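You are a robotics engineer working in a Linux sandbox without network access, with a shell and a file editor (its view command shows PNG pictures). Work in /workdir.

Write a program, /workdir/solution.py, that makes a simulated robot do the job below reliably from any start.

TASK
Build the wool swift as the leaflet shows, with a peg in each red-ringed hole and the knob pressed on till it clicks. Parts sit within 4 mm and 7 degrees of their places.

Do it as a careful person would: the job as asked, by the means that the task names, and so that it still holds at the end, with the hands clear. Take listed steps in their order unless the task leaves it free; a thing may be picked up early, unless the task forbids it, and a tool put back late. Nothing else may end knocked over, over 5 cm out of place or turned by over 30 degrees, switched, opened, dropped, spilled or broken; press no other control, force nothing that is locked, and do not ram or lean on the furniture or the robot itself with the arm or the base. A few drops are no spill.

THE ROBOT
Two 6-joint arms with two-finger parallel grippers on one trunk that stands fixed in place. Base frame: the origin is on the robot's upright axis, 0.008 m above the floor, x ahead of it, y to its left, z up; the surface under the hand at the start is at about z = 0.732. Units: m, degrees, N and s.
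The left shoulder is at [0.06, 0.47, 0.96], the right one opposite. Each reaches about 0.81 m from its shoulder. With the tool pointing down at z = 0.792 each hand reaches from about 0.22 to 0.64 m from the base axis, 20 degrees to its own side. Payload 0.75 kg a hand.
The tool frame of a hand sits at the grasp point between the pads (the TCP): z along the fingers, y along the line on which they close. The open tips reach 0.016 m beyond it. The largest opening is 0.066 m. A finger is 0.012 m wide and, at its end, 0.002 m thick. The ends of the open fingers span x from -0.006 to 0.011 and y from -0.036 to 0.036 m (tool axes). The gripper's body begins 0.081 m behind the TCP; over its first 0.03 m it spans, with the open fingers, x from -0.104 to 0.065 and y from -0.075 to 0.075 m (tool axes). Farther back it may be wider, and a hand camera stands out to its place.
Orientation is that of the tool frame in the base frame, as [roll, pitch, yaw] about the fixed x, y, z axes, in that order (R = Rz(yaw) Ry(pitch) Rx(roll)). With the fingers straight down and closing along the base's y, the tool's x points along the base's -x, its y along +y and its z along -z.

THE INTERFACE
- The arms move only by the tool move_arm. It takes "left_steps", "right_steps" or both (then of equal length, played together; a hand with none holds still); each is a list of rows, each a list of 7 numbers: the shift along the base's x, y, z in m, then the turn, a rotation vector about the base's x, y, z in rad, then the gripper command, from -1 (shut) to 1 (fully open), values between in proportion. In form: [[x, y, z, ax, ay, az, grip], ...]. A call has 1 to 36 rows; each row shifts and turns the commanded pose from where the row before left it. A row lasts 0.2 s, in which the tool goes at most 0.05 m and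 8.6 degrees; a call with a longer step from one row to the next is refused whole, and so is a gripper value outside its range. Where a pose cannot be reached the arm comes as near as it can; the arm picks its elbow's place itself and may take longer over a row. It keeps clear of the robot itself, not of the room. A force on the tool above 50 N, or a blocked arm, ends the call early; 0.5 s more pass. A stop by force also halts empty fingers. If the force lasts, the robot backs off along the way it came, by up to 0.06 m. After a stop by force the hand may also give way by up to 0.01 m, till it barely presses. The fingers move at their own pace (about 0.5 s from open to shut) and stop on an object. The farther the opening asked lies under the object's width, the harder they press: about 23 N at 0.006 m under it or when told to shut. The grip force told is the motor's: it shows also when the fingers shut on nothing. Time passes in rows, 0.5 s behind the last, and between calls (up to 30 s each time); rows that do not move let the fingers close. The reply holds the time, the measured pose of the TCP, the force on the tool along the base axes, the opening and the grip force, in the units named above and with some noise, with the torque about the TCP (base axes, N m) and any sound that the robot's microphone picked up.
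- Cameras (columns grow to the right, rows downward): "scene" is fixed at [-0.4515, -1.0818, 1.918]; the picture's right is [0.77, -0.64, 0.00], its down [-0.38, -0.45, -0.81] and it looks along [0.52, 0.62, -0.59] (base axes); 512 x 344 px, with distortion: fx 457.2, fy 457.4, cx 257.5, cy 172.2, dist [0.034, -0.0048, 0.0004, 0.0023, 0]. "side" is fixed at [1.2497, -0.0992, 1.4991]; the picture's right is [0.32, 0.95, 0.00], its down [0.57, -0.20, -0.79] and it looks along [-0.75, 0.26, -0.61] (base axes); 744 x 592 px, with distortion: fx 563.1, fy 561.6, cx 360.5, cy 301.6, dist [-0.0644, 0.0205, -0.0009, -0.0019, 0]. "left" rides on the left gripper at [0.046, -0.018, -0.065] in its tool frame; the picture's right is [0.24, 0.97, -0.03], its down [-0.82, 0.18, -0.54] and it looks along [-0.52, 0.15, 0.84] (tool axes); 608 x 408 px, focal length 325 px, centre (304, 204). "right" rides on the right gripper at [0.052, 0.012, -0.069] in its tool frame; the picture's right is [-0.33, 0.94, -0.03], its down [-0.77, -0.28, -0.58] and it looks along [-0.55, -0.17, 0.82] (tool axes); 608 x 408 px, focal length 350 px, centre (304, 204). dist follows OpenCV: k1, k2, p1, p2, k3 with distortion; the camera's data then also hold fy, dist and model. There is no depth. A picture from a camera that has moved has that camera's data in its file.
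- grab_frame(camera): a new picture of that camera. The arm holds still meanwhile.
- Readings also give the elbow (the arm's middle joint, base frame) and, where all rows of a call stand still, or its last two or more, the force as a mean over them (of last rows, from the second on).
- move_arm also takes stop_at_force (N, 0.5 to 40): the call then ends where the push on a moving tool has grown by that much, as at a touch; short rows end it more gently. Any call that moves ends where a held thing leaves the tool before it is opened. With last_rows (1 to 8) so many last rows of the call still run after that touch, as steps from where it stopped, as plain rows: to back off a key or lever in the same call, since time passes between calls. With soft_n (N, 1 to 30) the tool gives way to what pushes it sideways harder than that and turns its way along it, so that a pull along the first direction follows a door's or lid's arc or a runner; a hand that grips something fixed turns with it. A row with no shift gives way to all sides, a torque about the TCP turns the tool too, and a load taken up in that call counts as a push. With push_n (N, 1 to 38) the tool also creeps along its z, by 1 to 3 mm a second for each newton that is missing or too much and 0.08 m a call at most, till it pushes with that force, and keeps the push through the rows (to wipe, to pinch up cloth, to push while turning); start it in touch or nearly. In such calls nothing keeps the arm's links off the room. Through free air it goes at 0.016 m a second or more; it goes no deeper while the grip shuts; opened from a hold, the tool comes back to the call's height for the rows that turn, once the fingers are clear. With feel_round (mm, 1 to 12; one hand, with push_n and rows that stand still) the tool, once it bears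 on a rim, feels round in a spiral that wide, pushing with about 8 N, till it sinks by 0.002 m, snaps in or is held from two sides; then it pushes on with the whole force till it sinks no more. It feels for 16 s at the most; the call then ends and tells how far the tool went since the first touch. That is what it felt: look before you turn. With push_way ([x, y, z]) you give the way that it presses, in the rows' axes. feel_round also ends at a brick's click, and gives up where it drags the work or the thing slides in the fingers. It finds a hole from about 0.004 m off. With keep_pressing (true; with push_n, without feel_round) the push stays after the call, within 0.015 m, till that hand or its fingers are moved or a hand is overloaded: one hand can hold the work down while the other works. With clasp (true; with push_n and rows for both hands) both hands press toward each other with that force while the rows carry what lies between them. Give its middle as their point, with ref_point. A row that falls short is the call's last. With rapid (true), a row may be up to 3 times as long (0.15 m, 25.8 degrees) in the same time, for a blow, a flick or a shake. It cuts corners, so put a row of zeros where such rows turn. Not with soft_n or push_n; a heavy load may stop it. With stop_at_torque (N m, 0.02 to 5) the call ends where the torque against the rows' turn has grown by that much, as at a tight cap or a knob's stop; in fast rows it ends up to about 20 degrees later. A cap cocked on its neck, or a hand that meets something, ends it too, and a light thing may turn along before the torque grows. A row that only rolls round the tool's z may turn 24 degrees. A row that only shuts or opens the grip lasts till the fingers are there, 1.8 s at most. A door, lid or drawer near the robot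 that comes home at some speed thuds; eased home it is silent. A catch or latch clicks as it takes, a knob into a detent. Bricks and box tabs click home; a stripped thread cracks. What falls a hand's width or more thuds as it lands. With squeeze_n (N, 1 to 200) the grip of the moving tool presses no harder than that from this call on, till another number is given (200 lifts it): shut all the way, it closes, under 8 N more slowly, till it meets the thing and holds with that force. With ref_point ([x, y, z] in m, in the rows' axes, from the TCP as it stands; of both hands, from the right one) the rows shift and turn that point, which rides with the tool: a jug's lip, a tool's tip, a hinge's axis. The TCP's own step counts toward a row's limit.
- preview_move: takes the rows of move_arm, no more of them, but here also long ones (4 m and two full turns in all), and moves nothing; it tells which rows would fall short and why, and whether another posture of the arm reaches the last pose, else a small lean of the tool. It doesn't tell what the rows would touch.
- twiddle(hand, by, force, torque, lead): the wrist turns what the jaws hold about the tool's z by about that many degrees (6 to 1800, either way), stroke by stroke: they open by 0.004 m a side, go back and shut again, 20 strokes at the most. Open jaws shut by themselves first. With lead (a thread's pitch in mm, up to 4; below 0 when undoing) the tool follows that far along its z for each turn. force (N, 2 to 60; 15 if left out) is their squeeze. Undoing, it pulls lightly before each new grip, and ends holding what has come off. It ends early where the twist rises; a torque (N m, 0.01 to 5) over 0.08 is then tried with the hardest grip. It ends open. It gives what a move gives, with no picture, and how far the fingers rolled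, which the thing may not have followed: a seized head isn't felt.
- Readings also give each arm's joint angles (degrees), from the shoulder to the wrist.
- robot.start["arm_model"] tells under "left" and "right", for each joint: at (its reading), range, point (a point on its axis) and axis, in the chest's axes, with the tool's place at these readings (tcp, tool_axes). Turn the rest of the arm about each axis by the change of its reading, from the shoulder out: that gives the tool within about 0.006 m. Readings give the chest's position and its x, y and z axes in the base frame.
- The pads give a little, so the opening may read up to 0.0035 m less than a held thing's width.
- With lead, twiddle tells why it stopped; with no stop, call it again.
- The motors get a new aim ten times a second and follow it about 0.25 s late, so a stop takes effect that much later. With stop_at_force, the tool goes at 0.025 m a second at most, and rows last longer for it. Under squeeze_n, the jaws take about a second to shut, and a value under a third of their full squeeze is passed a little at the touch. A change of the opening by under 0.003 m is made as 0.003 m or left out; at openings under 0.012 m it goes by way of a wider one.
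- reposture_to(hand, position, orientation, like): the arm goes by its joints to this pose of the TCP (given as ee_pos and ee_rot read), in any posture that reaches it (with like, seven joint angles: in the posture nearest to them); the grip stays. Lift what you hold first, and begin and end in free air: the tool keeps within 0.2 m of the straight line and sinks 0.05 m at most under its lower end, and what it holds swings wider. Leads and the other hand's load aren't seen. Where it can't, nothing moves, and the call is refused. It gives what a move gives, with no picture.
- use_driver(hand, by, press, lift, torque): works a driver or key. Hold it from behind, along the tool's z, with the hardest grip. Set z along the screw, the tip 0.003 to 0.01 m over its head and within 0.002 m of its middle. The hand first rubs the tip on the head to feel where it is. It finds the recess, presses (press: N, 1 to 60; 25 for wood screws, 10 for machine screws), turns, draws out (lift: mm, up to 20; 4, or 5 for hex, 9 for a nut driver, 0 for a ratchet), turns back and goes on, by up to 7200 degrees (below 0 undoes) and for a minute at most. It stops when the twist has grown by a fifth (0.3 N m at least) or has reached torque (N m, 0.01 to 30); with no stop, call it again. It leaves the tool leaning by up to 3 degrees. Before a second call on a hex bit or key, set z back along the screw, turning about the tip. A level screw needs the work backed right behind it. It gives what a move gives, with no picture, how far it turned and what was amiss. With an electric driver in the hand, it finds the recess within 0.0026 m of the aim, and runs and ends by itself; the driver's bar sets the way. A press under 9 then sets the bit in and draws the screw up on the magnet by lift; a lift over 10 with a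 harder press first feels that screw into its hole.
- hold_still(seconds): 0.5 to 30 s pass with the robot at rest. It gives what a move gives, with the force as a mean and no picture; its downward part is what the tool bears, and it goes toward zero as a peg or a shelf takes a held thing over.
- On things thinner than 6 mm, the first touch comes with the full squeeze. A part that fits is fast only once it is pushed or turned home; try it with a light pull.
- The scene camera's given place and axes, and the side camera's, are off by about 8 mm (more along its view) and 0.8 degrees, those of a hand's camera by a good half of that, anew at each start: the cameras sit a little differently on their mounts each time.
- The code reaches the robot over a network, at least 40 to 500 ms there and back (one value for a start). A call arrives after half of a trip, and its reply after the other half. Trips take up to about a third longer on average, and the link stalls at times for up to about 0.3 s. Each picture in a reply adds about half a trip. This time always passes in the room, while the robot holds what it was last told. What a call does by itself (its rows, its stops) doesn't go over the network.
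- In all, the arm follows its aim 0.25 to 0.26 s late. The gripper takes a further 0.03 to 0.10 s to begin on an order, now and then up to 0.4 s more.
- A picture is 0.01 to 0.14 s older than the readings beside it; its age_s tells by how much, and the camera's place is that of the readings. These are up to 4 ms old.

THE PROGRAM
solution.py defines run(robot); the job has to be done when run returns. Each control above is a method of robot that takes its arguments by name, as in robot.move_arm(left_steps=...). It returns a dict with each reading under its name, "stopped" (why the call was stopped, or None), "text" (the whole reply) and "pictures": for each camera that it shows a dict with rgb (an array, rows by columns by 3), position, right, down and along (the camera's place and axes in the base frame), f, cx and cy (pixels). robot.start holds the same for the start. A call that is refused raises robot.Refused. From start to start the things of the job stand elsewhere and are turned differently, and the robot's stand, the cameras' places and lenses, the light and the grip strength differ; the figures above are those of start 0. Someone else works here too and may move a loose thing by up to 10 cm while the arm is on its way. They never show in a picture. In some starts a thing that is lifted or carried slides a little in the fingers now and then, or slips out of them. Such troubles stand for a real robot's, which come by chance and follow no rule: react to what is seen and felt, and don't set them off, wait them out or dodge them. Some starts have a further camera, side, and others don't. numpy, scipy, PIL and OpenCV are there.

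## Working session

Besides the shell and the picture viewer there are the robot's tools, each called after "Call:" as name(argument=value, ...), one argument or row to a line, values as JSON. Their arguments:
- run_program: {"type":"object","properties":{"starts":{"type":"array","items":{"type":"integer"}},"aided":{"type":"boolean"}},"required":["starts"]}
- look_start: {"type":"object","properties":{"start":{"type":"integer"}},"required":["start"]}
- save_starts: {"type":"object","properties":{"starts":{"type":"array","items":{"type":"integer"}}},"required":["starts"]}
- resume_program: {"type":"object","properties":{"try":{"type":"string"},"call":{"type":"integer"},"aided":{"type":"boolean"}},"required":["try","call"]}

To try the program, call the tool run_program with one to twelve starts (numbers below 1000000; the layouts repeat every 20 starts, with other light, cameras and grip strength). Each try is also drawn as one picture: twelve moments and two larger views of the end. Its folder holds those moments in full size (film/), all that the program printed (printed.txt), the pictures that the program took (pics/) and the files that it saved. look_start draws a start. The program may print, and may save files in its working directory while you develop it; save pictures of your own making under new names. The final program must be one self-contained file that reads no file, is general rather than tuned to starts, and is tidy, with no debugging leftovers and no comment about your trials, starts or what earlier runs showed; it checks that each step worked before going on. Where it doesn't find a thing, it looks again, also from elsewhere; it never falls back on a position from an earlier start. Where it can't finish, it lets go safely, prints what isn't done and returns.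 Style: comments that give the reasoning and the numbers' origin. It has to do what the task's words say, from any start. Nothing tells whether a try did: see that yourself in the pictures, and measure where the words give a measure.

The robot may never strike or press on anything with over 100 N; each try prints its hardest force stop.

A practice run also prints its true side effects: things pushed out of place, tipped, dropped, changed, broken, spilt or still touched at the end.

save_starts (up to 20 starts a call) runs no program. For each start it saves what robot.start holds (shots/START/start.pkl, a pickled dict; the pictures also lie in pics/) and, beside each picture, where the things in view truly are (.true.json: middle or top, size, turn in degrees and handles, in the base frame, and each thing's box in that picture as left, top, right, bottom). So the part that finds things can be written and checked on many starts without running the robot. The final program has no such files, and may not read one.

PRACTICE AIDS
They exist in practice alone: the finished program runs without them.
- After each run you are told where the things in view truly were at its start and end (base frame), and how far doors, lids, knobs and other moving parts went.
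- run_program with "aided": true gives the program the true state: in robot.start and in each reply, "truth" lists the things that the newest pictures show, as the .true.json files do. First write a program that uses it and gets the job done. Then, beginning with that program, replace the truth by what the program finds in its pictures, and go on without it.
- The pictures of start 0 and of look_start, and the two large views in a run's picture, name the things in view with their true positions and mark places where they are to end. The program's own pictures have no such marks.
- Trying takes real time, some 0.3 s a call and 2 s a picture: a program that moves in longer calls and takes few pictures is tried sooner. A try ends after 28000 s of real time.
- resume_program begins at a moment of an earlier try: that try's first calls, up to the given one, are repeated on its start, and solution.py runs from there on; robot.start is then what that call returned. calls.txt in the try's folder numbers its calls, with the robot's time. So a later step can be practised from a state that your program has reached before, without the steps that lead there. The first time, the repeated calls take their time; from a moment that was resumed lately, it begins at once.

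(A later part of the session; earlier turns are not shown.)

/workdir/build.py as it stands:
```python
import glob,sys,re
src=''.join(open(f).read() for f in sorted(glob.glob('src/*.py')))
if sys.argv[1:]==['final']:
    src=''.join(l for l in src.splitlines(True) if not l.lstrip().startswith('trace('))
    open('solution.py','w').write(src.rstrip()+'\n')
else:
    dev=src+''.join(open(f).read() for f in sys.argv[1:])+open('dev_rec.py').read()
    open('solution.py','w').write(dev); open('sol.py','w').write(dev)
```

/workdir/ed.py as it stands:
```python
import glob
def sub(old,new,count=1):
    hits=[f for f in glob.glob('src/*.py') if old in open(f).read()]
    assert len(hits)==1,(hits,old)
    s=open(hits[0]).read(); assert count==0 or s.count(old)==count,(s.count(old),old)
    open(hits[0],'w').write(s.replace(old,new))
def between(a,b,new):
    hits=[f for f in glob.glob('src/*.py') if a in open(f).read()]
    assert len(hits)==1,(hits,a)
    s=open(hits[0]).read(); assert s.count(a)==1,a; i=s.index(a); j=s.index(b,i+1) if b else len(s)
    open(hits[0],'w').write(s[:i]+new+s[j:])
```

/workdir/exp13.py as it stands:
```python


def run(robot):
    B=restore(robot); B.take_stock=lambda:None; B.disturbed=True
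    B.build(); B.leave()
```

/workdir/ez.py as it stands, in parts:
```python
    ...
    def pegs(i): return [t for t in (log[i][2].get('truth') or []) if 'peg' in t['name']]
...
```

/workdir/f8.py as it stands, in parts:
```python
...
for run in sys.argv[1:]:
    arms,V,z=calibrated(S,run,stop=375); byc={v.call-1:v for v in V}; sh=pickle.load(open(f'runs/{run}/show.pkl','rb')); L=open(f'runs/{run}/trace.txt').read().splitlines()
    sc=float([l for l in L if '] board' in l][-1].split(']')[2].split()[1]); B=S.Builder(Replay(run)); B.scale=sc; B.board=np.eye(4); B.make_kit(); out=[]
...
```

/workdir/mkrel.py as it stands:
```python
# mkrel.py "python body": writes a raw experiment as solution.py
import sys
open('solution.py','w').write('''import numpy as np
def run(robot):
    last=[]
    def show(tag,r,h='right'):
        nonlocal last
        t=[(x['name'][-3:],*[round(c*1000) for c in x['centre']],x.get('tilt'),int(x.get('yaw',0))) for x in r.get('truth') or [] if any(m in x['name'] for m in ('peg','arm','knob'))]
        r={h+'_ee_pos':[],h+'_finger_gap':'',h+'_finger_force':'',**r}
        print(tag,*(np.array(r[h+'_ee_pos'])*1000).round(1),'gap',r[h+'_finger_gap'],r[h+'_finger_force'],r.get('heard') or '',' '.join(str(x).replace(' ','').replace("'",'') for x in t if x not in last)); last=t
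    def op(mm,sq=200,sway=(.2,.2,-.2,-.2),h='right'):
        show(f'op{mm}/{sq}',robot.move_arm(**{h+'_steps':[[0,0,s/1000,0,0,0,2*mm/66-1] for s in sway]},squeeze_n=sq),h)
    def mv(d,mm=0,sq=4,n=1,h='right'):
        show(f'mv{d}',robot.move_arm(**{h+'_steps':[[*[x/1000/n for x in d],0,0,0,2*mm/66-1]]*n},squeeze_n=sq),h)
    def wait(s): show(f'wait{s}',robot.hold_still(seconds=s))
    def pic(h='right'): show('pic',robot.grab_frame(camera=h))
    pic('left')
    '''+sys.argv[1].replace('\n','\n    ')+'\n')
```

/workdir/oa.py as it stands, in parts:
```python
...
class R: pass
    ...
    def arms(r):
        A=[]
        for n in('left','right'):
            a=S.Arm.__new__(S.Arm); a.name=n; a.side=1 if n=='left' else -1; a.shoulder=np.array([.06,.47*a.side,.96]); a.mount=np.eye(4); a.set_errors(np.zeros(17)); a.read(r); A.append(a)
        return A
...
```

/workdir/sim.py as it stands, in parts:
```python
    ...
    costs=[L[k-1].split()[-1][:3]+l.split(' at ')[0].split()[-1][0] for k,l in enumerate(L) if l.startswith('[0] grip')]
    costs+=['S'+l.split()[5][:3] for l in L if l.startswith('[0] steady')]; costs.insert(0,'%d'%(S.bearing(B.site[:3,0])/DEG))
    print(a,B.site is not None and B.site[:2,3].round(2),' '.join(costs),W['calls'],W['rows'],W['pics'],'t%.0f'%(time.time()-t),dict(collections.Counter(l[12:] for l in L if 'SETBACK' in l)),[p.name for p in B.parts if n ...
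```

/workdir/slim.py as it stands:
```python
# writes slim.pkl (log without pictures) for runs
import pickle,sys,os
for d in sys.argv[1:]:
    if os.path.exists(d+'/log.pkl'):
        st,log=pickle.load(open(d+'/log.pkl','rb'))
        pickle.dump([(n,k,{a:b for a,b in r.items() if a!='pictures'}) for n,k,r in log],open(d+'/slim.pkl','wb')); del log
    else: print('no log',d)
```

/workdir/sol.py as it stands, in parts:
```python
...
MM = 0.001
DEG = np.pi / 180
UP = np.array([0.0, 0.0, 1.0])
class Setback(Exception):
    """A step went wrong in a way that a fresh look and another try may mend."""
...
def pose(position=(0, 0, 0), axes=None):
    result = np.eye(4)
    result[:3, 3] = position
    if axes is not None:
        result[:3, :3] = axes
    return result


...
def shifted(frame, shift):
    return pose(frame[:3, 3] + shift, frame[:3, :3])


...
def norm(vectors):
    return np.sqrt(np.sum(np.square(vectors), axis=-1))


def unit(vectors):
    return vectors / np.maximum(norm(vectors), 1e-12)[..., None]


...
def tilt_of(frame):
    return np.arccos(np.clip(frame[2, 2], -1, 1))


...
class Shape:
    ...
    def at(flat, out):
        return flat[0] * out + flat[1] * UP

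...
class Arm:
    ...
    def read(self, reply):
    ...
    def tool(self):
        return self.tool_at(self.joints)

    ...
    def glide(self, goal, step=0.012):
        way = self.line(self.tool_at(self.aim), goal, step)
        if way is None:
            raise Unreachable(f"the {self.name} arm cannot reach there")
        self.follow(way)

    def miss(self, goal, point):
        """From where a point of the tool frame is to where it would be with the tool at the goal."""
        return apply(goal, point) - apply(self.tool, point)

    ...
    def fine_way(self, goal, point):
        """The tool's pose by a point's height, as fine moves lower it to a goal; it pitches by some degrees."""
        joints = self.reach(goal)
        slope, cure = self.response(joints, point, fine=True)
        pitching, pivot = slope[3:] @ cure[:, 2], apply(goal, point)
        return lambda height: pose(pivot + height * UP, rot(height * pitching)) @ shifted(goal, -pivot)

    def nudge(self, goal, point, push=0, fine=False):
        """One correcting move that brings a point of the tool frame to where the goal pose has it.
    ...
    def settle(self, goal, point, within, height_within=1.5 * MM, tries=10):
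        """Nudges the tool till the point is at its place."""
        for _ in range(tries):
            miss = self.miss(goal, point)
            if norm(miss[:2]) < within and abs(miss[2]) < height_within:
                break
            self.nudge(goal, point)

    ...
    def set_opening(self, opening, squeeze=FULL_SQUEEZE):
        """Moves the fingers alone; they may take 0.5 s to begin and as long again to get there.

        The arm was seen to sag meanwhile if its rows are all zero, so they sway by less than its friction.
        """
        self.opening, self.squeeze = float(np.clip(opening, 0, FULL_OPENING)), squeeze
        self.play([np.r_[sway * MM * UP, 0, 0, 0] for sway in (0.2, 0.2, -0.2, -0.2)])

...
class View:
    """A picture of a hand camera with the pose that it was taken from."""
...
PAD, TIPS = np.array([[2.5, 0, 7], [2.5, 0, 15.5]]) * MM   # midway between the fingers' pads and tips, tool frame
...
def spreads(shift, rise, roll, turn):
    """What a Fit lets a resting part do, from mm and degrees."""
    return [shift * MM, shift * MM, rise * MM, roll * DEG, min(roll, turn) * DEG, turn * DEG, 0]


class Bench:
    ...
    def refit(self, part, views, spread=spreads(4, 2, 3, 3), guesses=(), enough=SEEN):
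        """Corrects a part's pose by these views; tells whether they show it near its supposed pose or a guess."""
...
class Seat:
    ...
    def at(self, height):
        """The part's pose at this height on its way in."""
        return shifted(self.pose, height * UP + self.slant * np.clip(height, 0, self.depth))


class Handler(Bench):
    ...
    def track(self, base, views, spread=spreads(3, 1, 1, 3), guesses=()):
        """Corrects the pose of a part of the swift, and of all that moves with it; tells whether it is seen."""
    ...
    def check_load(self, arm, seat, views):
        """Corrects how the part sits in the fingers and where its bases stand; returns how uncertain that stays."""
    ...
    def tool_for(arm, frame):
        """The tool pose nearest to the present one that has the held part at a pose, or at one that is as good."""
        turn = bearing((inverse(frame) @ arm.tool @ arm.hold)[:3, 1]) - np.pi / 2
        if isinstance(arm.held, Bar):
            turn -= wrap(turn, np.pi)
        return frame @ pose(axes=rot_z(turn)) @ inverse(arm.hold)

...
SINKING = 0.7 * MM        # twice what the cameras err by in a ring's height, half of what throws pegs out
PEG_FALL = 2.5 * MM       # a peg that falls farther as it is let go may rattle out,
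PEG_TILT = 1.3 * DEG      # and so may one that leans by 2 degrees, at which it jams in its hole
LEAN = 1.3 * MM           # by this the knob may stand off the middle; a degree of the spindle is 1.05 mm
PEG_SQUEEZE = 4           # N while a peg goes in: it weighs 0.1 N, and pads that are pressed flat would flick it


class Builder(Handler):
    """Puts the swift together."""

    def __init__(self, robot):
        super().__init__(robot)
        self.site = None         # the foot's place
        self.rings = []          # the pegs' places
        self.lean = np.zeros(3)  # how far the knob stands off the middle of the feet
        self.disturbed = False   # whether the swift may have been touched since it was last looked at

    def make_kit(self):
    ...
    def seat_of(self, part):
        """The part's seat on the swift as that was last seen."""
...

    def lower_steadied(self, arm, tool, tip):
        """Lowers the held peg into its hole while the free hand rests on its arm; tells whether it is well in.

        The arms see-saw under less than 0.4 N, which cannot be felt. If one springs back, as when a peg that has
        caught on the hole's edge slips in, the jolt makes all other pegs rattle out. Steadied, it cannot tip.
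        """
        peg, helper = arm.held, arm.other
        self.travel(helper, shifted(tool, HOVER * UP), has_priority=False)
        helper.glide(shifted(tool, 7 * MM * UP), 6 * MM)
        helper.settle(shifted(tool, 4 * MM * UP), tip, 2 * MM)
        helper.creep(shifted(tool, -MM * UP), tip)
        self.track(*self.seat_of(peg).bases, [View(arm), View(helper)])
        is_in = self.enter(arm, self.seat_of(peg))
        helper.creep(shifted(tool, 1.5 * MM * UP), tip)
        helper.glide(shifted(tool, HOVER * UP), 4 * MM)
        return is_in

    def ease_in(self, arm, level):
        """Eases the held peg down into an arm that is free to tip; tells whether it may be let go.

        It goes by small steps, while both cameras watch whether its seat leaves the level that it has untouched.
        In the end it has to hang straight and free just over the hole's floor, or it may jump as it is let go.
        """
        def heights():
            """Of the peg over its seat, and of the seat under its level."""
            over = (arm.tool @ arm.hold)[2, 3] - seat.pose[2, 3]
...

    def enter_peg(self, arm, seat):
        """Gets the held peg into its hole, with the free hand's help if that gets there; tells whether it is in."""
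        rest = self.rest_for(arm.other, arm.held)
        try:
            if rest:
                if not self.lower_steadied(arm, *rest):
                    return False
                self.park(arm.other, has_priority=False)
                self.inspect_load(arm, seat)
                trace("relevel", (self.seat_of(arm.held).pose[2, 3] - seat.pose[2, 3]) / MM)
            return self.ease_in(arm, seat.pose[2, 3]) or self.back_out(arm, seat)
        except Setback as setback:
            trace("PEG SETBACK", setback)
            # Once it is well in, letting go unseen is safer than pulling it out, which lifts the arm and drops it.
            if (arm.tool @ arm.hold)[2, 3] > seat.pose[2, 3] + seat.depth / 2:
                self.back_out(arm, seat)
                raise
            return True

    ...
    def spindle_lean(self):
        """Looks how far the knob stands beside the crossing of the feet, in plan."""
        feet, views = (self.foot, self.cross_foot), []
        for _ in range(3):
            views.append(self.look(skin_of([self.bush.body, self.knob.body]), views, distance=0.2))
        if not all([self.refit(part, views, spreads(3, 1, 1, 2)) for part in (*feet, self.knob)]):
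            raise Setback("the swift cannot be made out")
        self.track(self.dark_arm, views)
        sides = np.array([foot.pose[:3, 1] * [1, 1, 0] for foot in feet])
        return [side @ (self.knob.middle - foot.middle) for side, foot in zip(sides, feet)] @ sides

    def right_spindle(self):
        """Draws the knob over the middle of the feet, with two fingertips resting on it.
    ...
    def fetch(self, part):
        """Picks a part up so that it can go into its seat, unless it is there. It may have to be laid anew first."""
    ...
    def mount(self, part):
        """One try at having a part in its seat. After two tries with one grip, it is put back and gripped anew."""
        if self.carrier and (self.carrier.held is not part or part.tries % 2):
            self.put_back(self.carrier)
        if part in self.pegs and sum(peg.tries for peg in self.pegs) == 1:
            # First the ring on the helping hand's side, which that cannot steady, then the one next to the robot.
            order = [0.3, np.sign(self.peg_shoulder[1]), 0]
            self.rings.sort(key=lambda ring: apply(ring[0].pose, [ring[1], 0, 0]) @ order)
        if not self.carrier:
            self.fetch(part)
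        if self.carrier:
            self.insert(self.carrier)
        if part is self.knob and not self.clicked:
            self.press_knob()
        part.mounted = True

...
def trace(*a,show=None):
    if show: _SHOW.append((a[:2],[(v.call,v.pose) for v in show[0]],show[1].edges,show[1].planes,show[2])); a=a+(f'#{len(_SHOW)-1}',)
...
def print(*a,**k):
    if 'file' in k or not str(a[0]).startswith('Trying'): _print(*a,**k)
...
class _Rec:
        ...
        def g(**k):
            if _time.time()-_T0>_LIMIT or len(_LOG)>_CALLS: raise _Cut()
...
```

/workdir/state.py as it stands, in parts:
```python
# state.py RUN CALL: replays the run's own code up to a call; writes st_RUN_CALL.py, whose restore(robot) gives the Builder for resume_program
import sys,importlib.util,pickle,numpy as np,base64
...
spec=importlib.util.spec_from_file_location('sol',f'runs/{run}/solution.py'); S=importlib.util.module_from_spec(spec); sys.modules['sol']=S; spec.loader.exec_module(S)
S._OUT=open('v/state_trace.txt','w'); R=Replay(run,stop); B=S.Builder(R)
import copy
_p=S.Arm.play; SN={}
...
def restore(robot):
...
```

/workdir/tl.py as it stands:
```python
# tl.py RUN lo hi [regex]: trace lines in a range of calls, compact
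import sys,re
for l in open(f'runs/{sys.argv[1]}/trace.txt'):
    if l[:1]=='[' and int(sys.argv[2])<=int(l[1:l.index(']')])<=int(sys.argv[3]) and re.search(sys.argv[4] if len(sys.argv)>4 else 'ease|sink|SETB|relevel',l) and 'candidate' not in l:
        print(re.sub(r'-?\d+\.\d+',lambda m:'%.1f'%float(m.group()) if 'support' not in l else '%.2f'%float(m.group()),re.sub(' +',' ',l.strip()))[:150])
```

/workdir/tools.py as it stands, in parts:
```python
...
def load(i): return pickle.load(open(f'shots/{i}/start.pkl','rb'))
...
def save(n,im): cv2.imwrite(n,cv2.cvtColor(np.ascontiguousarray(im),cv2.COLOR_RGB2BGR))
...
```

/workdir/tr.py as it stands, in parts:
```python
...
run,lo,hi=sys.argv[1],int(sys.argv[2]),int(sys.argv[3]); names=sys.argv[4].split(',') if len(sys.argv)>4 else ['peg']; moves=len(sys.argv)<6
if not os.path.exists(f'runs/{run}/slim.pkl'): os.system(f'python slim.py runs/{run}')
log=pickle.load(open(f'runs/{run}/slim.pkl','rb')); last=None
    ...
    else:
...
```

```bash
cd /workdir && export OMP_NUM_THREADS=1 && python - <<'E'
from ed import *
between("    def ease_in(self, arm, level):","    def enter_peg(self, arm, seat):",'''    def ease_in(self, arm, untouched):
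        """Eases the held peg down into an arm that is free to tip; tells whether it may be let go.

        It goes by small steps, while both cameras watch whether its seat leaves the place that it had untouched.
        In the end it has to hang straight and free just over its seat, or the pegs may jump as it is let go.
        """
        def heights():
            """Of the peg over its seat, and of the seat under its level."""
            over = (arm.tool @ arm.hold)[2, 3] - seat.pose[2, 3]
            return over, level - seat.pose[2, 3] - min(over, 0)

        peg, tip, slack = arm.held, arm.hold[:3, 3], 1.0
        seat, inside = self.seat_of(peg), False
        way, wanted = arm.fine_way(self.tool_for(arm, seat.pose), tip), heights()[0]
        if wanted > seat.depth:
            wanted = seat.depth + 4 * MM
            arm.glide(way(wanted + 3 * MM), 6 * MM)
            arm.settle(way(wanted), tip, MM)
        # Looks from different sides differ by up to a millimetre.
        level = np.clip(seat.pose[2, 3], untouched.pose[2, 3] - MM, untouched.pose[2, 3] + MM)
        along = seat.bases[0].pose[:3, 0] * [1, 1, 0]
        for _ in range(40):
            self.check_load(arm, seat, [View(arm), View(arm.other)])
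            seat, seen = self.seat_of(peg), arm.tool
            if heights()[0] > seat.depth:
                level = seat.pose[2, 3]
            to_go, sunk = heights()
            # How far the arm is off centre lengthwise, which tilts the spindle; the knob shows that 1.7 times as large.
            drift = along @ ((seat.pose - untouched.pose)[:3, 3] + self.lean / 1.7)
            trace("ease", "to go", to_go / MM, "sunk", sunk / MM, "off", ((seen @ arm.hold) - seat.pose)[:2, 3] / MM, "wanted", wanted / MM, "tilt", tilt_of(seen @ arm.hold) / DEG, "drift", drift / MM)
            inside = to_go < seat.depth - 3.5 * MM   # the chamfers of hole and peg are 2 mm deep together
            home = to_go - min(sunk, 0) < PEG_FALL and abs(sunk) < SINKING
            straight = tilt_of(seen @ arm.hold) < PEG_TILT * slack
            if home and straight and abs(drift) < DRIFT * slack or sunk > SINKING and not inside:
                break
            if home or not inside:
                back = inside * (drift + np.clip(drift, -PEG_PLAY, PEG_PLAY)) * along
                tip = arm.hold[:3, 3]
                way = arm.fine_way(self.tool_for(arm, shifted(seat.at(sunk), -back)), tip)
            if home:   # straightening it takes the jerky shoulder, so that is done higher up, and not for ever
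                wanted, slack = PEG_FALL * (0.7 if straight else 1.5), slack + 0.1
                arm.nudge(way(wanted), tip, fine=straight)
                continue
            for _ in range(6):
                wanted += 0.6 * MM if sunk > SINKING else -0.6 * MM
                arm.nudge(way(wanted), tip, fine=True)
                if sunk > SINKING or abs(arm.miss(seen, tip)[2]) > 0.6 * MM:
                    break
        return inside

''')
sub("self.ease_in(arm, seat.pose[2, 3])","self.ease_in(arm, seat)")
between("PEG_SQUEEZE = 4 ","\n\nclass Builder","""DRIFT = 1.0 * MM          # and by this the arms, as a peg is let go
PEG_PLAY = 0.5 * MM       # of a peg in its hole, to either side
PEG_SQUEEZE = 10          # N while a peg goes in: it swivels under 4, and pads that are pressed flat would flick it
""")
sub("""        if not self.carrier:
            self.fetch(part)
""","""        if part in self.pegs and not self.carrier:
            with contextlib.suppress(Unreachable):
                self.right_spindle()
        if not self.carrier:
            self.fetch(part)
""")
sub("""        if not all([self.refit(part, views, spreads(3, 1, 1, 2)) for part in (*feet, self.knob)]):
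            raise Setback("the swift cannot be made out")
        self.track(self.dark_arm, views)
""","""        self.track(self.dark_arm, views)
        if not all([self.refit(part, views, spreads(3, 1, 1, 2)) for part in (*feet, self.knob)]):
            return np.zeros(3)
""")
sub('''"""Looks how far the knob stands beside the crossing of the feet, in plan."""''','''"""How far the knob is seen to stand beside the crossing of the feet, in plan."""''')
E
python build.py st_037_start208_362.py exp13.py
```

```text
(no output)
```

Call:
resume_program(
  try="037_start208",
  call=362,
  aided=true,
)

```text
start 208: the program ran to its end; ended at 736 s after 60 calls; force stops 0; side effects: swift peg3 is still touched; picture: runs/040_start208/film.png
truly, at the start (base frame, m): swift foot middle [0.478, -0.116, 0.766], turned -142.0 degrees; cross foot middle [0.521, 0.15, 0.766], turned -172.0 degrees; steel spindle middle [0.434, -0.296, 0.789], turned 9.0 degrees; nylon bush middle [0.517, -0.262, 0.762], turned 125.0 degrees; swift arm middle [0.537, 0.334, 0.764], turned -4.0 degrees; swift arm middle [0.536, 0.219, 0.764], turned -178.0 degrees; skein peg middle [0.552, -0.354, 0.81], turned 116.0 degrees; skein peg middle [0.632, -0.358, 0.81], turned -31.0 degrees; skein peg middle [0.549, -0.423, 0.81], turned -108.0 degrees; skein peg middle [0.628, -0.428, 0.81], turned -153.0 degrees; red knob middle [0.494, -0.483, 0.767], turned -65.0 degrees; green work board middle [0.522, -0.072, 0.76], turned -93.0 degrees; right trainer middle [0.749, 0.725, 0.789], turned -5.0 degrees
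truly, at the end (base frame, m): swift foot middle [0.455, -0.038, 0.766], turned -130.0 degrees; cross foot middle [0.455, -0.037, 0.766], turned 140.0 degrees; nylon bush middle [0.455, -0.037, 0.786], turned -171.0 degrees; swift arm middle [0.455, -0.037, 0.804], turned -91.0 degrees; swift arm middle [0.455, -0.037, 0.804], turned 179.0 degrees; skein peg middle [0.552, -0.354, 0.81], turned 116.0 degrees; skein peg middle [0.632, -0.358, 0.81], turned -31.0 degrees; skein peg middle [0.452, 0.073, 0.879], turned -106.0 degrees; skein peg middle [0.628, -0.428, 0.81], turned -153.0 degrees; red knob middle [0.455, -0.037, 0.829], turned -29.0 degrees; green work board middle [0.522, -0.072, 0.76], turned -93.0 degrees; green shorts middle [0.831, 0.032, 0.776], its own corners (two of the hem, then the upper outer ends) [[0.877, -0.01, 0.745], [0.863, 0.101, 0.745], [0.887, 0.116, 0.77], [0.919, -0.015, 0.749]], the middle of its top edge [0.844, 0.117, 0.789], 20% lying open
 variable 'level' where it is not associated with a value in enclosing scope. Did you mean: 'eval'?
```

```bash
cd /workdir && export OMP_NUM_THREADS=1 && python - <<'E'
from ed import *
blk='''        # Looks from different sides differ by up to a millimetre.
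        level = np.clip(seat.pose[2, 3], untouched.pose[2, 3] - MM, untouched.pose[2, 3] + MM)
        along = seat.bases[0].pose[:3, 0] * [1, 1, 0]
'''
sub(blk,'')
sub('''        seat, inside = self.seat_of(peg), False
''','''        seat, inside = self.seat_of(peg), False
'''+blk)
sub("""    except Setback as setback:
        trace("SETBACK", setback)
        print(f"Cannot go on""","""    except (Setback, robot.Refused) as setback:
        trace("SETBACK", setback)
        print(f"Cannot go on""")
E
python build.py; python sim.py 0 | cut -c1-200; python build.py st_037_start208_362.py exp13.py
```

```text
0 [ 0.38 -0.04] 59 0.5r 1.2l 0.4r 1.8r 0.9l 1.6l 2.2r 0.3r 0.2r 0.2r 0.2r Sinf S0.6 Sinf S1.6 371 2239 208 t29 {} []
```

Call:
resume_program(
  try="037_start208",
  call=362,
  aided=true,
)

```text
start 208: the program ran to its end; ended at 1166 s after 335 calls; force stops 0; side effects: none; picture: runs/041_start208/film.png
truly, at the start (base frame, m): swift foot middle [0.478, -0.116, 0.766], turned -142.0 degrees; cross foot middle [0.521, 0.15, 0.766], turned -172.0 degrees; steel spindle middle [0.434, -0.296, 0.789], turned 9.0 degrees; nylon bush middle [0.517, -0.262, 0.762], turned 125.0 degrees; swift arm middle [0.537, 0.334, 0.764], turned -4.0 degrees; swift arm middle [0.536, 0.219, 0.764], turned -178.0 degrees; skein peg middle [0.552, -0.354, 0.81], turned 116.0 degrees; skein peg middle [0.632, -0.358, 0.81], turned -31.0 degrees; skein peg middle [0.549, -0.423, 0.81], turned -108.0 degrees; skein peg middle [0.628, -0.428, 0.81], turned -153.0 degrees; red knob middle [0.494, -0.483, 0.767], turned -65.0 degrees; green work board middle [0.522, -0.072, 0.76], turned -93.0 degrees; right trainer middle [0.749, 0.725, 0.789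], turned -5.0 degrees
truly, at the end (base frame, m): swift foot middle [0.455, -0.038, 0.766], turned -130.0 degrees; cross foot middle [0.455, -0.037, 0.766], turned 140.0 degrees; nylon bush middle [0.455, -0.037, 0.786], turned -171.0 degrees; swift arm middle [0.454, -0.038, 0.804], turned -92.0 degrees; swift arm middle [0.454, -0.038, 0.804], turned 178.0 degrees; skein peg middle [0.342, -0.034, 0.855], turned 165.0 degrees; skein peg middle [0.45, -0.151, 0.855], turned -44.0 degrees; skein peg middle [0.459, 0.075, 0.855], turned -109.0 degrees; skein peg middle [0.567, -0.04, 0.856], turned -176.0 degrees; red knob middle [0.455, -0.037, 0.829], turned -28.0 degrees; green work board middle [0.523, -0.072, 0.76], turned -93.0 degrees
The swift is built.
```

```bash
cd /workdir && export OMP_NUM_THREADS=1; python slim.py runs/041* >/dev/null; cat > tk.py <<'E'
# tk.py RUN [lo hi]: peg phase in short, with the knob's true offset and tilt
import sys,re,pickle,numpy as np
run=sys.argv[1]; lo,hi=(map(int,sys.argv[2:4]) if sys.argv[2:] else (0,9999)); log=pickle.load(open(f'runs/{run}/slim.pkl','rb'))
def kt(i):
    for j in range(min(i,len(log))-1,0,-1):
        for x in log[j][2].get('truth') or []:
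            if 'knob' in x['name']: return x['tilt']
for l in open(f'runs/{run}/trace.txt'):
    if l[:1]!='[': continue
    i=int(l[1:l.index(']')]); f=[float(x) for x in re.findall(r'-?\d+\.\d*',l)]
    if not lo<=i<=hi: continue
    if '] lean' in l: print('\n%d lean %.1f %.1f k%s'%(i,f[0],f[1],kt(i)),end=' ')
    if '] steady' in l: print('S' if 'inf' not in l else 'U',end=' ')
    if '] ease' in l: print('|%.1f s%.1f t%.1f d%.1f k%s'%(f[0],f[1],f[5],f[6],kt(i)),end=' '); last=i
    if 'SETBACK' in l: print('\n',l.strip()[:70],end=' ')
print(last)
E
python tk.py 041_start208
```

```text
13 lean -2.1 3.5 k3 
41 lean -0.6 0.2 k0 
45 lean 0.0 0.0 k0 U |15.2 s0.0 t1.7 d-0.5 k0 |14.7 s0.0 t1.6 d-0.4 k0 |13.0 s0.0 t1.6 d-0.4 k0 |12.7 s-0.1 t0.7 d-0.4 k0 |10.3 s-0.1 t1.0 d-0.6 k0 |9.8 s0.0 t1.0 d-0.5 k0 |7.3 s-0.1 t1.2 d-0.5 k0 |5.6 s0.5 t0.7 d-0.8 k0 |2.7 s0.3 t0.4 d-0.3 k0 |0.9 s0.6 t0.5 d-0.4 k0 
128 lean -0.8 0.0 k0 
132 lean 0.0 0.0 k0 S |0.0 s-0.0 t0.6 d0.2 k0 
195 lean -0.3 0.1 k0 
199 lean 0.0 0.0 k0 S |1.0 s0.0 t1.0 d-0.3 k0 
264 lean -0.6 0.4 k0 
268 lean 0.0 0.0 k0 S |0.3 s0.1 t0.5 d0.3 k0 322
```

```bash
cd /workdir && python tl.py 041_start208 41 47 . | cut -c1-130; grep -n "right_spindle" src/*.py; tail -1 runs/041_start208/trace.txt
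```

```text
[41] refit dark arm support 0.53 moved [ 0.80 -2.60 0.30] tilt 0.26 doubt 0.13 #7
[41] refit foot support 0.52 moved [0.11 0.01 0.43] tilt 0.16 doubt 0.37 #8
[41] refit cross foot support 0.52 moved [0.06 0.06 0.00] tilt 0.16 doubt 0.27 #9
[41] refit knob support 0.72 moved [ 1.70 -3.30 0. ] tilt 2.03 doubt 0.16 #10
[41] lean [-0.6 0.2 0. ]
[42] move miss [-0.1 -0.4 5.6]
[44] move miss [-0.9 0.3 0.7]
[45] refit peg 1 support 0.64 moved [0.34 0.64 0.25] tilt 0.12 doubt 0.20 #11
[45] seated? peg 1 [ 90.5 -497.5 -46.1] tilt 0.1 turn 4.2
[45] plan peg 1 cost 0.6
[45] grip peg 1 right at [ 0. 0. 50.] lean 35.0 play 26.0 take [ -8.3 32.8 99.9 51.3 44.1 -103. ]
[46] move miss [ 4.4 -2.1 1.2]
[47] move miss [ 0.1 -1.8 1.5]
src/70_build.py:344:    def right_spindle(self):
src/70_build.py:403:                self.right_spindle()
[335] real time 807.369 cpu 30.27
```

```bash
cd /workdir && export OMP_NUM_THREADS=1 && sed -i "s/if '\] lean' in l/if re.match(r'.\\\\d+. lean',l)/" tk.py && python - <<'E'
s=open('state.py').read()
s=s.replace("B=S.Builder(R)\n","""B=S.restore(R) if hasattr(S,'restore') else S.Builder(R)
if hasattr(S,'restore'): B.take_stock=lambda:None; B.disturbed=True
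""")
open('state.py','w').write(s)
E
python state.py 041_start208 322 | tail -1; wc -l runs/041_start208/calls.txt; sed -n '683,686p' runs/041_start208/calls.txt; python tr.py 041_start208 320 324 xx | cut -c1-100
cat > exp16.py <<'E'


def run(robot):
    B=restore(robot); arm=B.arms[1]; peg=B.pegs[3]; seat=B.seat_of(peg); rng=np.random.default_rng(SEED)
    radial=unit((seat.pose[:3,3]-B.knob.middle)*[1,1,0]); home=B.tool_for(arm,seat.pose); tip=arm.hold[:3,3]
    def T(m): return [x for x in arm.reply['truth'] if m in x['name']]
    def mine(): return min(T('peg'),key=lambda x:norm(np.array(x['centre'])-arm.read_pose[:3,3]))
    robot.grab_frame(camera='scene'); arm.set_opening(0.03); p0=np.array(mine()['centre']); k0=np.array(T('knob')[0]['centre'])
    for n,r in enumerate(PLAN):
        d=(np.array(mine()['centre'])-p0)*[1,1,0]; take=shifted(home,d)
        arm.settle(take,PAD,.8*MM,MM,8); arm.set_opening(0,PEG_SQUEEZE); err=-arm.miss(take,tip); err-=arm.tool[:3,1]*(arm.tool[:3,1]@err)
        goal=shifted(home,err+1.3*MM*UP+r*MM*radial)
        for k in range(12):
            m=arm.miss(goal,tip)
            if k and norm(m[:2])<.8*MM and abs(m[2])<1.2*MM: break
            arm.nudge(shifted(goal,np.clip(m[2],-MM,MM)*k*.2*UP),tip,fine=True)
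        a=mine(); kt=T('knob')[0]['tilt']; arm.set_opening(0.03); b=mine()
        print(f"{kt}{a['tilt']}",end=' ')
        if max(x['tilt'] for x in T('peg'))>5: print('BOOM',n,r,a['centre'],p0,(m/MM).round(1)); return
E
(echo "SEED=0; PLAN=[0]*50+[-3]*12+[3]*12+[-3]*12+[3]*12") > cfg.py; python build.py st_041_start208_322.py exp16.py cfg.py
```

```text
replayed to 322
697 runs/041_start208/calls.txt
683 1128.8 s grab_frame
684 1129.2 s grab_frame
685 1131.2 s move_arm
686 1133.8 s move_arm
322 r 4 0.0 0.0 0.0 g 0.4 -> 447.3 -150.0 857.3 F 6 4 0 gap 0.0448 0.1  
323 r 9 -23.8 2.2 93.5 g 0.4 -> 424.8 -148.4 939.1 F 0 0 -6 gap 0.0448 0.0  
```

Call:
resume_program(
  try="041_start208",
  call=684,
  aided=true,
)

```text
start 208: the program ran to its end; ended at 1148 s after 15 calls; force stops 0; side effects: none; picture: runs/042_start208/film.png
truly, at the start (base frame, m): swift foot middle [0.478, -0.116, 0.766], turned -142.0 degrees; cross foot middle [0.521, 0.15, 0.766], turned -172.0 degrees; steel spindle middle [0.434, -0.296, 0.789], turned 9.0 degrees; nylon bush middle [0.517, -0.262, 0.762], turned 125.0 degrees; swift arm middle [0.537, 0.334, 0.764], turned -4.0 degrees; swift arm middle [0.536, 0.219, 0.764], turned -178.0 degrees; skein peg middle [0.552, -0.354, 0.81], turned 116.0 degrees; skein peg middle [0.632, -0.358, 0.81], turned -31.0 degrees; skein peg middle [0.549, -0.423, 0.81], turned -108.0 degrees; skein peg middle [0.628, -0.428, 0.81], turned -153.0 degrees; red knob middle [0.494, -0.483, 0.767], turned -65.0 degrees; green work board middle [0.522, -0.072, 0.76], turned -93.0 degrees; right trainer middle [0.749, 0.725, 0.789], turned -5.0 degrees
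truly, at the end (base frame, m): swift foot middle [0.456, -0.039, 0.766], turned -130.0 degrees; cross foot middle [0.456, -0.039, 0.766], turned 140.0 degrees; swift arm middle [0.457, -0.04, 0.804], turned 157.0 degrees; swift arm middle [0.457, -0.04, 0.804], turned 66.0 degrees; skein peg middle [0.367, -0.348, 0.763], turned 171.0 degrees; skein peg middle [0.432, -0.16, 0.763], turned -85.0 degrees; skein peg middle [0.416, -0.275, 0.763], turned -78.0 degrees; skein peg middle [0.701, -0.155, 0.76], turned 55.0 degrees; red knob middle [0.457, -0.04, 0.829], turned -64.0 degrees; green work board middle [0.523, -0.072, 0.76], turned -93.0 degrees; yellow long-sleeved top middle [0.809, -0.263, 0.771], its own corners (two of the hem, then the upper outer ends) [[0.77, -0.342, 0.746], [0.736, -0.198, 0.747], [0.809, -0.168, 0.754], [0.83, -0.261, 0.747]], the middle of its top edge [0.85, -0.239, 0.767], 17% lying open; green shorts middle [0.831, 0.032, 0.776], its own corners (two of the hem, then the upper outer ends) [[0.877, -0.01, 0.745], [0.863, 0.101, 0.745], [0.887, 0.116, 0.77], [0.919, -0.015, 0.749]], the middle of its top edge [0.844, 0.117, 0.789], 20% lying open
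189 BOOM 0 0 [0.432, -0.16, 0.763] [ 0.472 -0.086  0.827] [-0.1  0.1  0.7]
```

```bash
cd /workdir && export OMP_NUM_THREADS=1 && python tr.py 042_start208 0 4 peg,arm,knob | cut -c1-330; echo; python tr.py 041_start208 319 324 peg,arm,knob | cut -c1-330; python tr.py 041_start208 286 319 peg,arm,knob | cut -c1-200 | grep -v ' g (' | cut -c1-190 | tail -22
```

```text
0 g (arm,454,-38,805,2,-93) (arm,454,-38,804,2,177) (peg,342,-33,856,2,164) (peg,454,-150,865,3,-44) (peg,460,73,860,2,-109) (peg,566,-46,856,2,-179) (nob,454,-38,829,1,-28)
1 r 4 0.0 0.0 0.0 g -0.1 -> 449.2 -149.1 866.8 F -1 -1 3 gap 0.0298 0.1 thud, thud (arm,454,-41,805,3,-177) (arm,454,-41,805,3,95) (peg,366,-348,763,89,171) (peg,432,-160,763,89,-85) (peg,472,-86,827,89,117) (peg,701,-155,760,97,55) (nob,454,-42,829,4,-64)
2 r 1 -1.6 -1.1 -12.0 g -0.1 -> 447.4 -150.6 856.0 F -2 -1 3 gap 0.0298 0.0  (arm,457,-40,804,0,157) (arm,457,-40,804,0,66) (peg,368,-348,763,89,171) (peg,410,-245,763,89,100) (nob,457,-40,829,1,-64)
3 r 1 2.2 2.8 13.0 g -0.1 -> 447.1 -150.1 855.9 F 2 3 -1 gap 0.0298 0.0  (peg,367,-348,763,89,171) (peg,416,-275,763,89,-78)

319 g (arm,454,-38,804,0,-92) (arm,454,-38,804,1,178) (peg,342,-35,855,1,165) (peg,451,-151,855,0,-44) (peg,459,75,856,0,-109) (peg,567,-41,856,1,-176) (nob,455,-37,829,0,-28)
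322 r 4 0.0 0.0 0.0 g 0.4 -> 447.3 -150.0 857.3 F 6 4 0 gap 0.0448 0.1  (arm,454,-38,804,0,178) (peg,342,-34,855,0,165) (peg,450,-151,855,0,-44) (peg,459,75,855,0,-109) (peg,567,-40,856,0,-176)
323 r 9 -23.8 2.2 93.5 g 0.4 -> 424.8 -148.4 939.1 F 0 0 -6 gap 0.0448 0.0  
294 l 1 -0.3 0.1 -0.9 g -1.0 -> 462.5 130.9 829.3 F 6 -4 0 gap 0.0 23.6  
297 r 2 0.6 0.3 -10.0 g -1.0 -> 448.4 -147.4 879.7 F 1 0 4 gap 0.0118 11.6  (peg,451,-149,876,0,-44)
298 r 1 0.8 -0.8 -3.2 g -1.0 -> 448.2 -147.3 876.8 F 1 1 4 gap 0.0118 11.0  (peg,451,-149,873,0,-44)
299 r 1 0.6 -1.0 -0.5 g -1.0 -> 448.2 -148.0 875.8 F 2 3 4 gap 0.0118 11.5  (peg,451,-149,872,0,-44)
300 r 1 0.6 0.1 0.2 g -1.0 -> 448.4 -148.4 875.4 F -2 -2 3 gap 0.0118 10.9  (peg,451,-150,872,0,-45)
301 r 1 0.5 0.2 -2.4 g -1.0 -> 448.7 -149.0 872.1 F -2 -1 3 gap 0.0118 12.1  (peg,451,-150,868,0,-45)
302 r 1 0.2 0.5 -3.0 g -1.0 -> 449.3 -148.5 870.2 F 0 0 3 gap 0.0118 11.5  (peg,452,-150,867,0,-45) (peg,458,76,856,0,-108)
303 r 1 -0.5 -0.1 -2.7 g -1.0 -> 450.2 -149.6 867.7 F 1 0 3 gap 0.0118 11.7  (arm,455,-37,804,0,-91) (arm,454,-37,804,0,179) (peg,342,-35,855,0,166) (peg,453,-151,864,0,-45) (peg,456,75,856,
304 r 1 -1.1 1.2 2.6 g -1.0 -> 449.2 -148.9 867.6 F -1 -1 0 gap 0.0118 11.1  (arm,454,-37,804,0,178) (peg,342,-34,855,0,166) (peg,452,-150,864,0,-45) (peg,457,75,855,0,-107)
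305 r 1 -0.8 -0.2 -6.0 g -1.0 -> 448.8 -148.2 865.2 F 2 1 4 gap 0.0118 11.2  (arm,454,-37,804,0,-91) (peg,342,-34,855,0,165) (peg,451,-150,861,0,-45) (peg,457,75,855,0,-108) (peg,567,-40,856
306 r 1 0.1 -0.2 -2.6 g -1.0 -> 447.7 -148.9 860.0 F -6 -6 0 gap 0.0118 11.2  (arm,454,-38,804,0,-92) (peg,450,-150,856,1,-44) (peg,459,75,855,0,-109) (peg,567,-41,856,0,-177)
307 r 1 1.3 0.1 -3.0 g -1.0 -> 447.8 -149.1 858.8 F -6 -6 5 gap 0.0118 11.7  (peg,450,-150,855,1,-44) (peg,459,75,856,0,-109)
308 r 2 -0.6 -0.7 9.1 g -1.0 -> 448.3 -149.3 858.5 F 8 8 5 gap 0.0118 11.4  (arm,454,-38,804,0,178) (peg,451,-151,855,0,-44)
309 l 1 2.1 -0.5 2.8 g -1.0 -> 462.3 130.6 829.3 F -2 0 0 gap 0.0 22.6  
310 l 1 1.0 0.3 1.0 g -1.0 -> 461.9 131.3 829.7 F -4 2 -1 gap 0.0 23.0  (peg,342,-35,855,0,165) (peg,458,75,856,0,-108) (peg,567,-41,856,0,-176)
311 l 1 0.4 -0.2 0.9 g -1.0 -> 461.9 131.5 829.7 F -5 2 -1 gap 0.0 23.3  
312 l 1 0.4 -0.3 0.8 g -1.0 -> 462.0 130.7 830.8 F -5 3 -2 gap 0.0 23.1  
313 l 1 0.4 0.1 0.8 g -1.0 -> 463.1 130.2 831.9 F -5 3 -2 gap 0.0 23.2  
314 l 5 1.4 -0.9 21.7 g -1.0 -> 462.1 130.2 842.3 F -1 -2 -6 gap 0.0 22.9  
315 l 13 -145.5 254.4 129.4 g -1.0 -> 326.5 379.5 992.3 F 8 -4 0 gap 0.0 23.0  (arm,454,-38,804,1,178) (peg,342,-35,855,1,165) (peg,459,75,856,0,-109) (peg,567,-41,856,1,-176)
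317 l 18 140.7 -356.6 24.9 g -1.0 -> 464.2 27.8 1012.4 F -10 8 -2 gap 0.0 22.4  
318 l 4 0.0 0.0 0.0 g 1.0 -> 465.5 25.8 1014.3 F -2 2 2 gap 0.0659 0.0  
```

```bash
cd /workdir && export OMP_NUM_THREADS=1 && cat > jit.py <<'E'
# jit.py GLOB...: jitter of arms and pegs between successive pictures (robot at rest)
import glob,sys,pickle,numpy as np,re
rows=[]
for d in sorted(sum([glob.glob('runs/'+g) for g in sys.argv[1:]],[])):
    try: log=pickle.load(open(d+'/slim.pkl','rb'))
    except Exception: continue
    st=False
    for l in open(d+'/trace.txt'):
        if '] steady' in l: st='inf' not in l
        if '] ease' not in l: continue
        i=int(l[1:l.index(']')]); f=[float(x) for x in re.findall(r'-?\d+\.\d*',l)]
        def state(j):
            T=log[j][2].get('truth') or []; A=[x for x in T if 'arm' in x['name']]
            P=[x for x in T if 'peg' in x['name'] and A and np.linalg.norm(np.subtract(x['centre'],A[0]['centre'])[:2])<.125 and x['tilt']<12]
            return np.array([[*np.array(x['centre'])*1e3,x['tilt']] for x in A+P]),len(P),[x['tilt'] for x in T if 'knob' in x['name']]
        a,b=state(i-2),state(i-1)
        if a[0].shape!=b[0].shape or not a[0].size or not a[2]: continue
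        D=abs(a[0]-b[0]).round()
        rows.append((int(d[5:8]),int(d.split('start')[1]),i,st,a[1]-1,f[0],f[1],np.hypot(f[2],f[3]),f[5] if len(f)>5 else 0,a[2][0],D.sum(),D.max()))
R=np.array(rows,float); np.save('v/jit.npy',R); J=R[:,10]>=3
print(len(R),J.sum(),(R[:,10]>=1).sum())
def tab(name,c,edges,sel=slice(None)):
    r,j=R[sel],J[sel]; print(name,'  '.join('%g..%g:%d/%d'%(a,b,j[(r[:,c]>=a)&(r[:,c]<b)].sum(),((r[:,c]>=a)&(r[:,c]<b)).sum()) for a,b in zip(edges,edges[1:])))
tab('free',4,range(5)); s=R[:,4]>0
tab('steadied',3,range(3),s); tab('togo',5,[-9,0,.5,1,1.5,2.5,5,9,12,14,30],s); tab('sunk',6,[-9,-.7,-.3,.3,.7,1.5,9],s); tab('off',7,[0,.3,.6,.9,1.5,9],s); tab('tilt',8,[0,.5,1,1.5,2,3,9],s); tab('kt',9,range(7),s)
np.set_printoptions(precision=1,suppress=True,linewidth=150); print(R[J][:45])
E
python jit.py '023*' '025*' '027*' '029*' '037*' '041*'
```

```text
1741 8 100
free 0..1:4/966  1..2:1/408  2..3:3/206  3..4:0/161
steadied 0..1:4/663  1..2:0/112
togo -9..0:0/9  0..0.5:0/19  0.5..1:2/54  1..1.5:0/36  1.5..2.5:0/63  2.5..5:0/105  5..9:1/115  9..12:1/132  12..14:0/79  14..30:0/163
sunk -9..-0.7:0/0  -0.7..-0.3:0/28  -0.3..0.3:2/640  0.3..0.7:1/54  0.7..1.5:1/42  1.5..9:0/11
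off 0..0.3:0/113  0.3..0.6:2/316  0.6..0.9:1/228  0.9..1.5:1/101  1.5..9:0/17
tilt 0..0.5:1/146  0.5..1:2/215  1..1.5:0/197  1.5..2:1/131  2..3:0/85  3..9:0/1
kt 0..1:0/109  1..2:1/265  2..3:3/261  3..4:0/31  4..5:0/97  5..6:0/12
[[ 23.  101.  637.    0.    2.    0.6   0.6   0.9   0.9   1.    5.    2. ]
 [ 23.  106.  603.    0.    1.   11.4  -0.1   1.1   1.9   2.    5.    1. ]
 [ 23.  106.  733.    0.    2.    0.6   0.8   0.5   0.2   2.    4.    2. ]
 [ 23.  116.  887.    0.    2.    7.   -0.    0.5   0.8   2.    4.    1. ]
 [ 25.  120.  723.    0.    0.   11.    0.4   1.1   0.6   1.    3.    1. ]
 [ 25.  122.  523.    0.    0.    3.2   0.4   0.5   1.3   1.    5.    1. ]
 [ 25.  131.  461.    0.    0.   11.8   5.7   1.6   0.8   2.    3.    1. ]
 [ 27.  141.  437.    0.    0.   -0.6   0.7   1.8   0.5   0.    5.    1. ]]
```

```bash
cd /workdir && python mkrel.py "print(robot.start.get('t'))
for k in range(3): pic()
for k in range(5): wait(0.5)"
```

```text
(no output)
```

Call:
resume_program(
  try="041_start208",
  call=684,
  aided=true,
)

```text
start 208: the program ran to its end; ended at 1138 s after 9 calls; force stops 0; side effects: swift peg2 is still touched; picture: runs/043_start208/film.png
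truly, at the start (base frame, m): swift foot middle [0.478, -0.116, 0.766], turned -142.0 degrees; cross foot middle [0.521, 0.15, 0.766], turned -172.0 degrees; steel spindle middle [0.434, -0.296, 0.789], turned 9.0 degrees; nylon bush middle [0.517, -0.262, 0.762], turned 125.0 degrees; swift arm middle [0.537, 0.334, 0.764], turned -4.0 degrees; swift arm middle [0.536, 0.219, 0.764], turned -178.0 degrees; skein peg middle [0.552, -0.354, 0.81], turned 116.0 degrees; skein peg middle [0.632, -0.358, 0.81], turned -31.0 degrees; skein peg middle [0.549, -0.423, 0.81], turned -108.0 degrees; skein peg middle [0.628, -0.428, 0.81], turned -153.0 degrees; red knob middle [0.494, -0.483, 0.767], turned -65.0 degrees; green work board middle [0.522, -0.072, 0.76], turned -93.0 degrees; right trainer middle [0.749, 0.725, 0.789], turned -5.0 degrees
truly, at the end (base frame, m): swift foot middle [0.455, -0.038, 0.766], turned -130.0 degrees; cross foot middle [0.455, -0.037, 0.766], turned 140.0 degrees; swift arm middle [0.454, -0.038, 0.805], turned -93.0 degrees; swift arm middle [0.454, -0.038, 0.804], turned 177.0 degrees; skein peg middle [0.342, -0.033, 0.856], turned 164.0 degrees; skein peg middle [0.454, -0.15, 0.865], turned -44.0 degrees; skein peg middle [0.46, 0.073, 0.86], turned -109.0 degrees; skein peg middle [0.567, -0.046, 0.856], turned -179.0 degrees; red knob middle [0.454, -0.038, 0.829], turned -28.0 degrees; green work board middle [0.523, -0.072, 0.76], turned -93.0 degrees; yellow long-sleeved top middle [0.809, -0.264, 0.773], its own corners (two of the hem, then the upper outer ends) [[0.77, -0.342, 0.746], [0.735, -0.199, 0.748], [0.808, -0.168, 0.754], [0.83, -0.261, 0.748]], the middle of its top edge [0.85, -0.239, 0.768], 17% lying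 open; green shorts middle [0.831, 0.032, 0.776], its own corners (two of the hem, then the upper outer ends) [[0.877, -0.01, 0.745], [0.863, 0.101, 0.745], [0.887, 0.116, 0.77], [0.919, -0.015, 0.749]], the middle of its top edge [0.844, 0.117, 0.789], 20% lying open
pic gap    (arm,454,-38,805,2,-93) (arm,454,-38,804,2,177) (peg,342,-33,856,2,164) (peg,454,-150,865,3,-44) (peg,460,73,860,2,-109) (peg,566,-46,856,2,-179) (nob,454,-38,829,1,-28)
1129.4
pic gap    
pic gap    
pic gap    
wait0.5 450.4 -148.3 867.2 gap 0.0118 11.4  
wait0.5 450.4 -148.3 867.2 gap 0.0118 11.3  
wait0.5 450.4 -148.3 867.2 gap 0.0118 11.1  (peg,567,-46,856,2,-179)
wait0.5 450.4 -148.3 867.2 gap 0.0118 12.0  
wait0.5 450.4 -148.3 867.2 gap 0.0118 11.4
```

```bash
cd /workdir && export OMP_NUM_THREADS=1; c=$(grep '\] ease' runs/037_start210/trace.txt | tail -1 | sed 's/\[\([0-9]*\)\].*/\1/'); echo $c; python tl.py 037_start210 $((c-8)) $c; python state.py 037_start210 $c | tail -1; (echo "SEED=0; PLAN=[0]*40+[-3]*12+[3]*12+[-3]*12+[3]*12") > cfg.py; python build.py st_037_start210_$c.py exp16.py cfg.py; grep -c . runs/037_start210/calls.txt; grep ' steady' runs/037_start210/trace.txt | cut -c1-50
```

```text
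753
[751] relevel 0.2
[753] ease to go -0.0 sunk -0.1 off [0.4 0.5] wanted 0.0 tilt 0.5 askew 0.5
replayed to 753
766
[428] steady peg 1 cost inf None
[467] steady peg 1 cost inf None
[570] steady peg 2 cost 1.19 [ 72.5  31.2  96.4 -2
[644] steady peg 3 cost 3.137 [ 22.5  45.   87.2  
[714] steady peg 4 cost 1.49 [ 62.   20.6 126.7 -7
```

Call:
resume_program(
  try="037_start210",
  call=753,
  aided=true,
)

```text
start 210: the program ran to its end; ended at 1374 s after 349 calls; force stops 0; side effects: swift peg4 on the floor; the hand isn't clear of swift peg2; picture: runs/044_start210/film.png
truly, at the start (base frame, m): swift foot middle [0.501, 0.102, 0.759], turned -136.0 degrees; cross foot middle [0.414, 0.36, 0.759], turned -13.0 degrees; steel spindle middle [0.39, -0.109, 0.78], turned 86.0 degrees; nylon bush middle [0.529, -0.063, 0.755], turned -177.0 degrees; swift arm middle [0.412, 0.428, 0.757], turned 175.0 degrees; swift arm middle [0.391, 0.515, 0.757], turned -175.0 degrees; skein peg middle [0.504, -0.121, 0.799], turned -60.0 degrees; skein peg middle [0.577, -0.114, 0.799], turned 106.0 degrees; skein peg middle [0.51, -0.186, 0.799], turned -134.0 degrees; skein peg middle [0.573, -0.206, 0.798], turned 35.0 degrees; red knob middle [0.578, -0.311, 0.75], turned 177.0 degrees; green work board middle [0.436, 0.133, 0.753], turned -84.0 degrees
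truly, at the end (base frame, m): swift foot middle [0.4, 0.064, 0.759], turned 70.0 degrees; cross foot middle [0.401, 0.064, 0.759], turned -20.0 degrees; steel spindle middle [0.401, 0.064, 0.783], turned 58.0 degrees; nylon bush middle [0.401, 0.063, 0.777], turned -150.0 degrees; swift arm middle [0.401, 0.063, 0.794], turned 114.0 degrees; swift arm middle [0.401, 0.063, 0.794], turned 25.0 degrees; skein peg middle [0.545, 0.018, 0.756], turned 25.0 degrees; skein peg middle [0.431, -0.04, 0.847], turned -24.0 degrees; skein peg middle [0.304, 0.303, 0.756], turned 14.0 degrees; skein peg middle [0.002, 0.464, 0.019], turned -45.0 degrees; red knob middle [0.401, 0.064, 0.817], turned 178.0 degrees; green work board middle [0.436, 0.133, 0.753], turned -84.0 degrees; yellow long-sleeved top middle [0.755, -0.029, 0.767], its own corners (two of the hem, then the upper outer ends) [[0.729, -0.113, 0.74], [0.672, 0.023, 0.742], [0.739, 0.065, 0.749], [0.775, -0.024, 0.742]], the middle of its top edge [0.791, 0.002, 0.762], 17% lying open; green shorts middle [0.73, 0.266, 0.77], its own corners (two of the hem, then the upper outer ends) [[0.782, 0.232, 0.74], [0.751, 0.339, 0.74], [0.772, 0.358, 0.764], [0.825, 0.234, 0.743]], the middle of its top edge [0.729, 0.352, 0.784], 20% lying open
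01 00 11 00 01 01 10 01 11 00 11 01 00 01 10 10 11 12 01 10 10 11 01 01 11 11 11 10 10 01 10 10 11 BOOM 32 0 [0.442, -0.034, 0.844] [ 0.441 -0.033  0.842] [-0.1 -0.1 -0. ]
```

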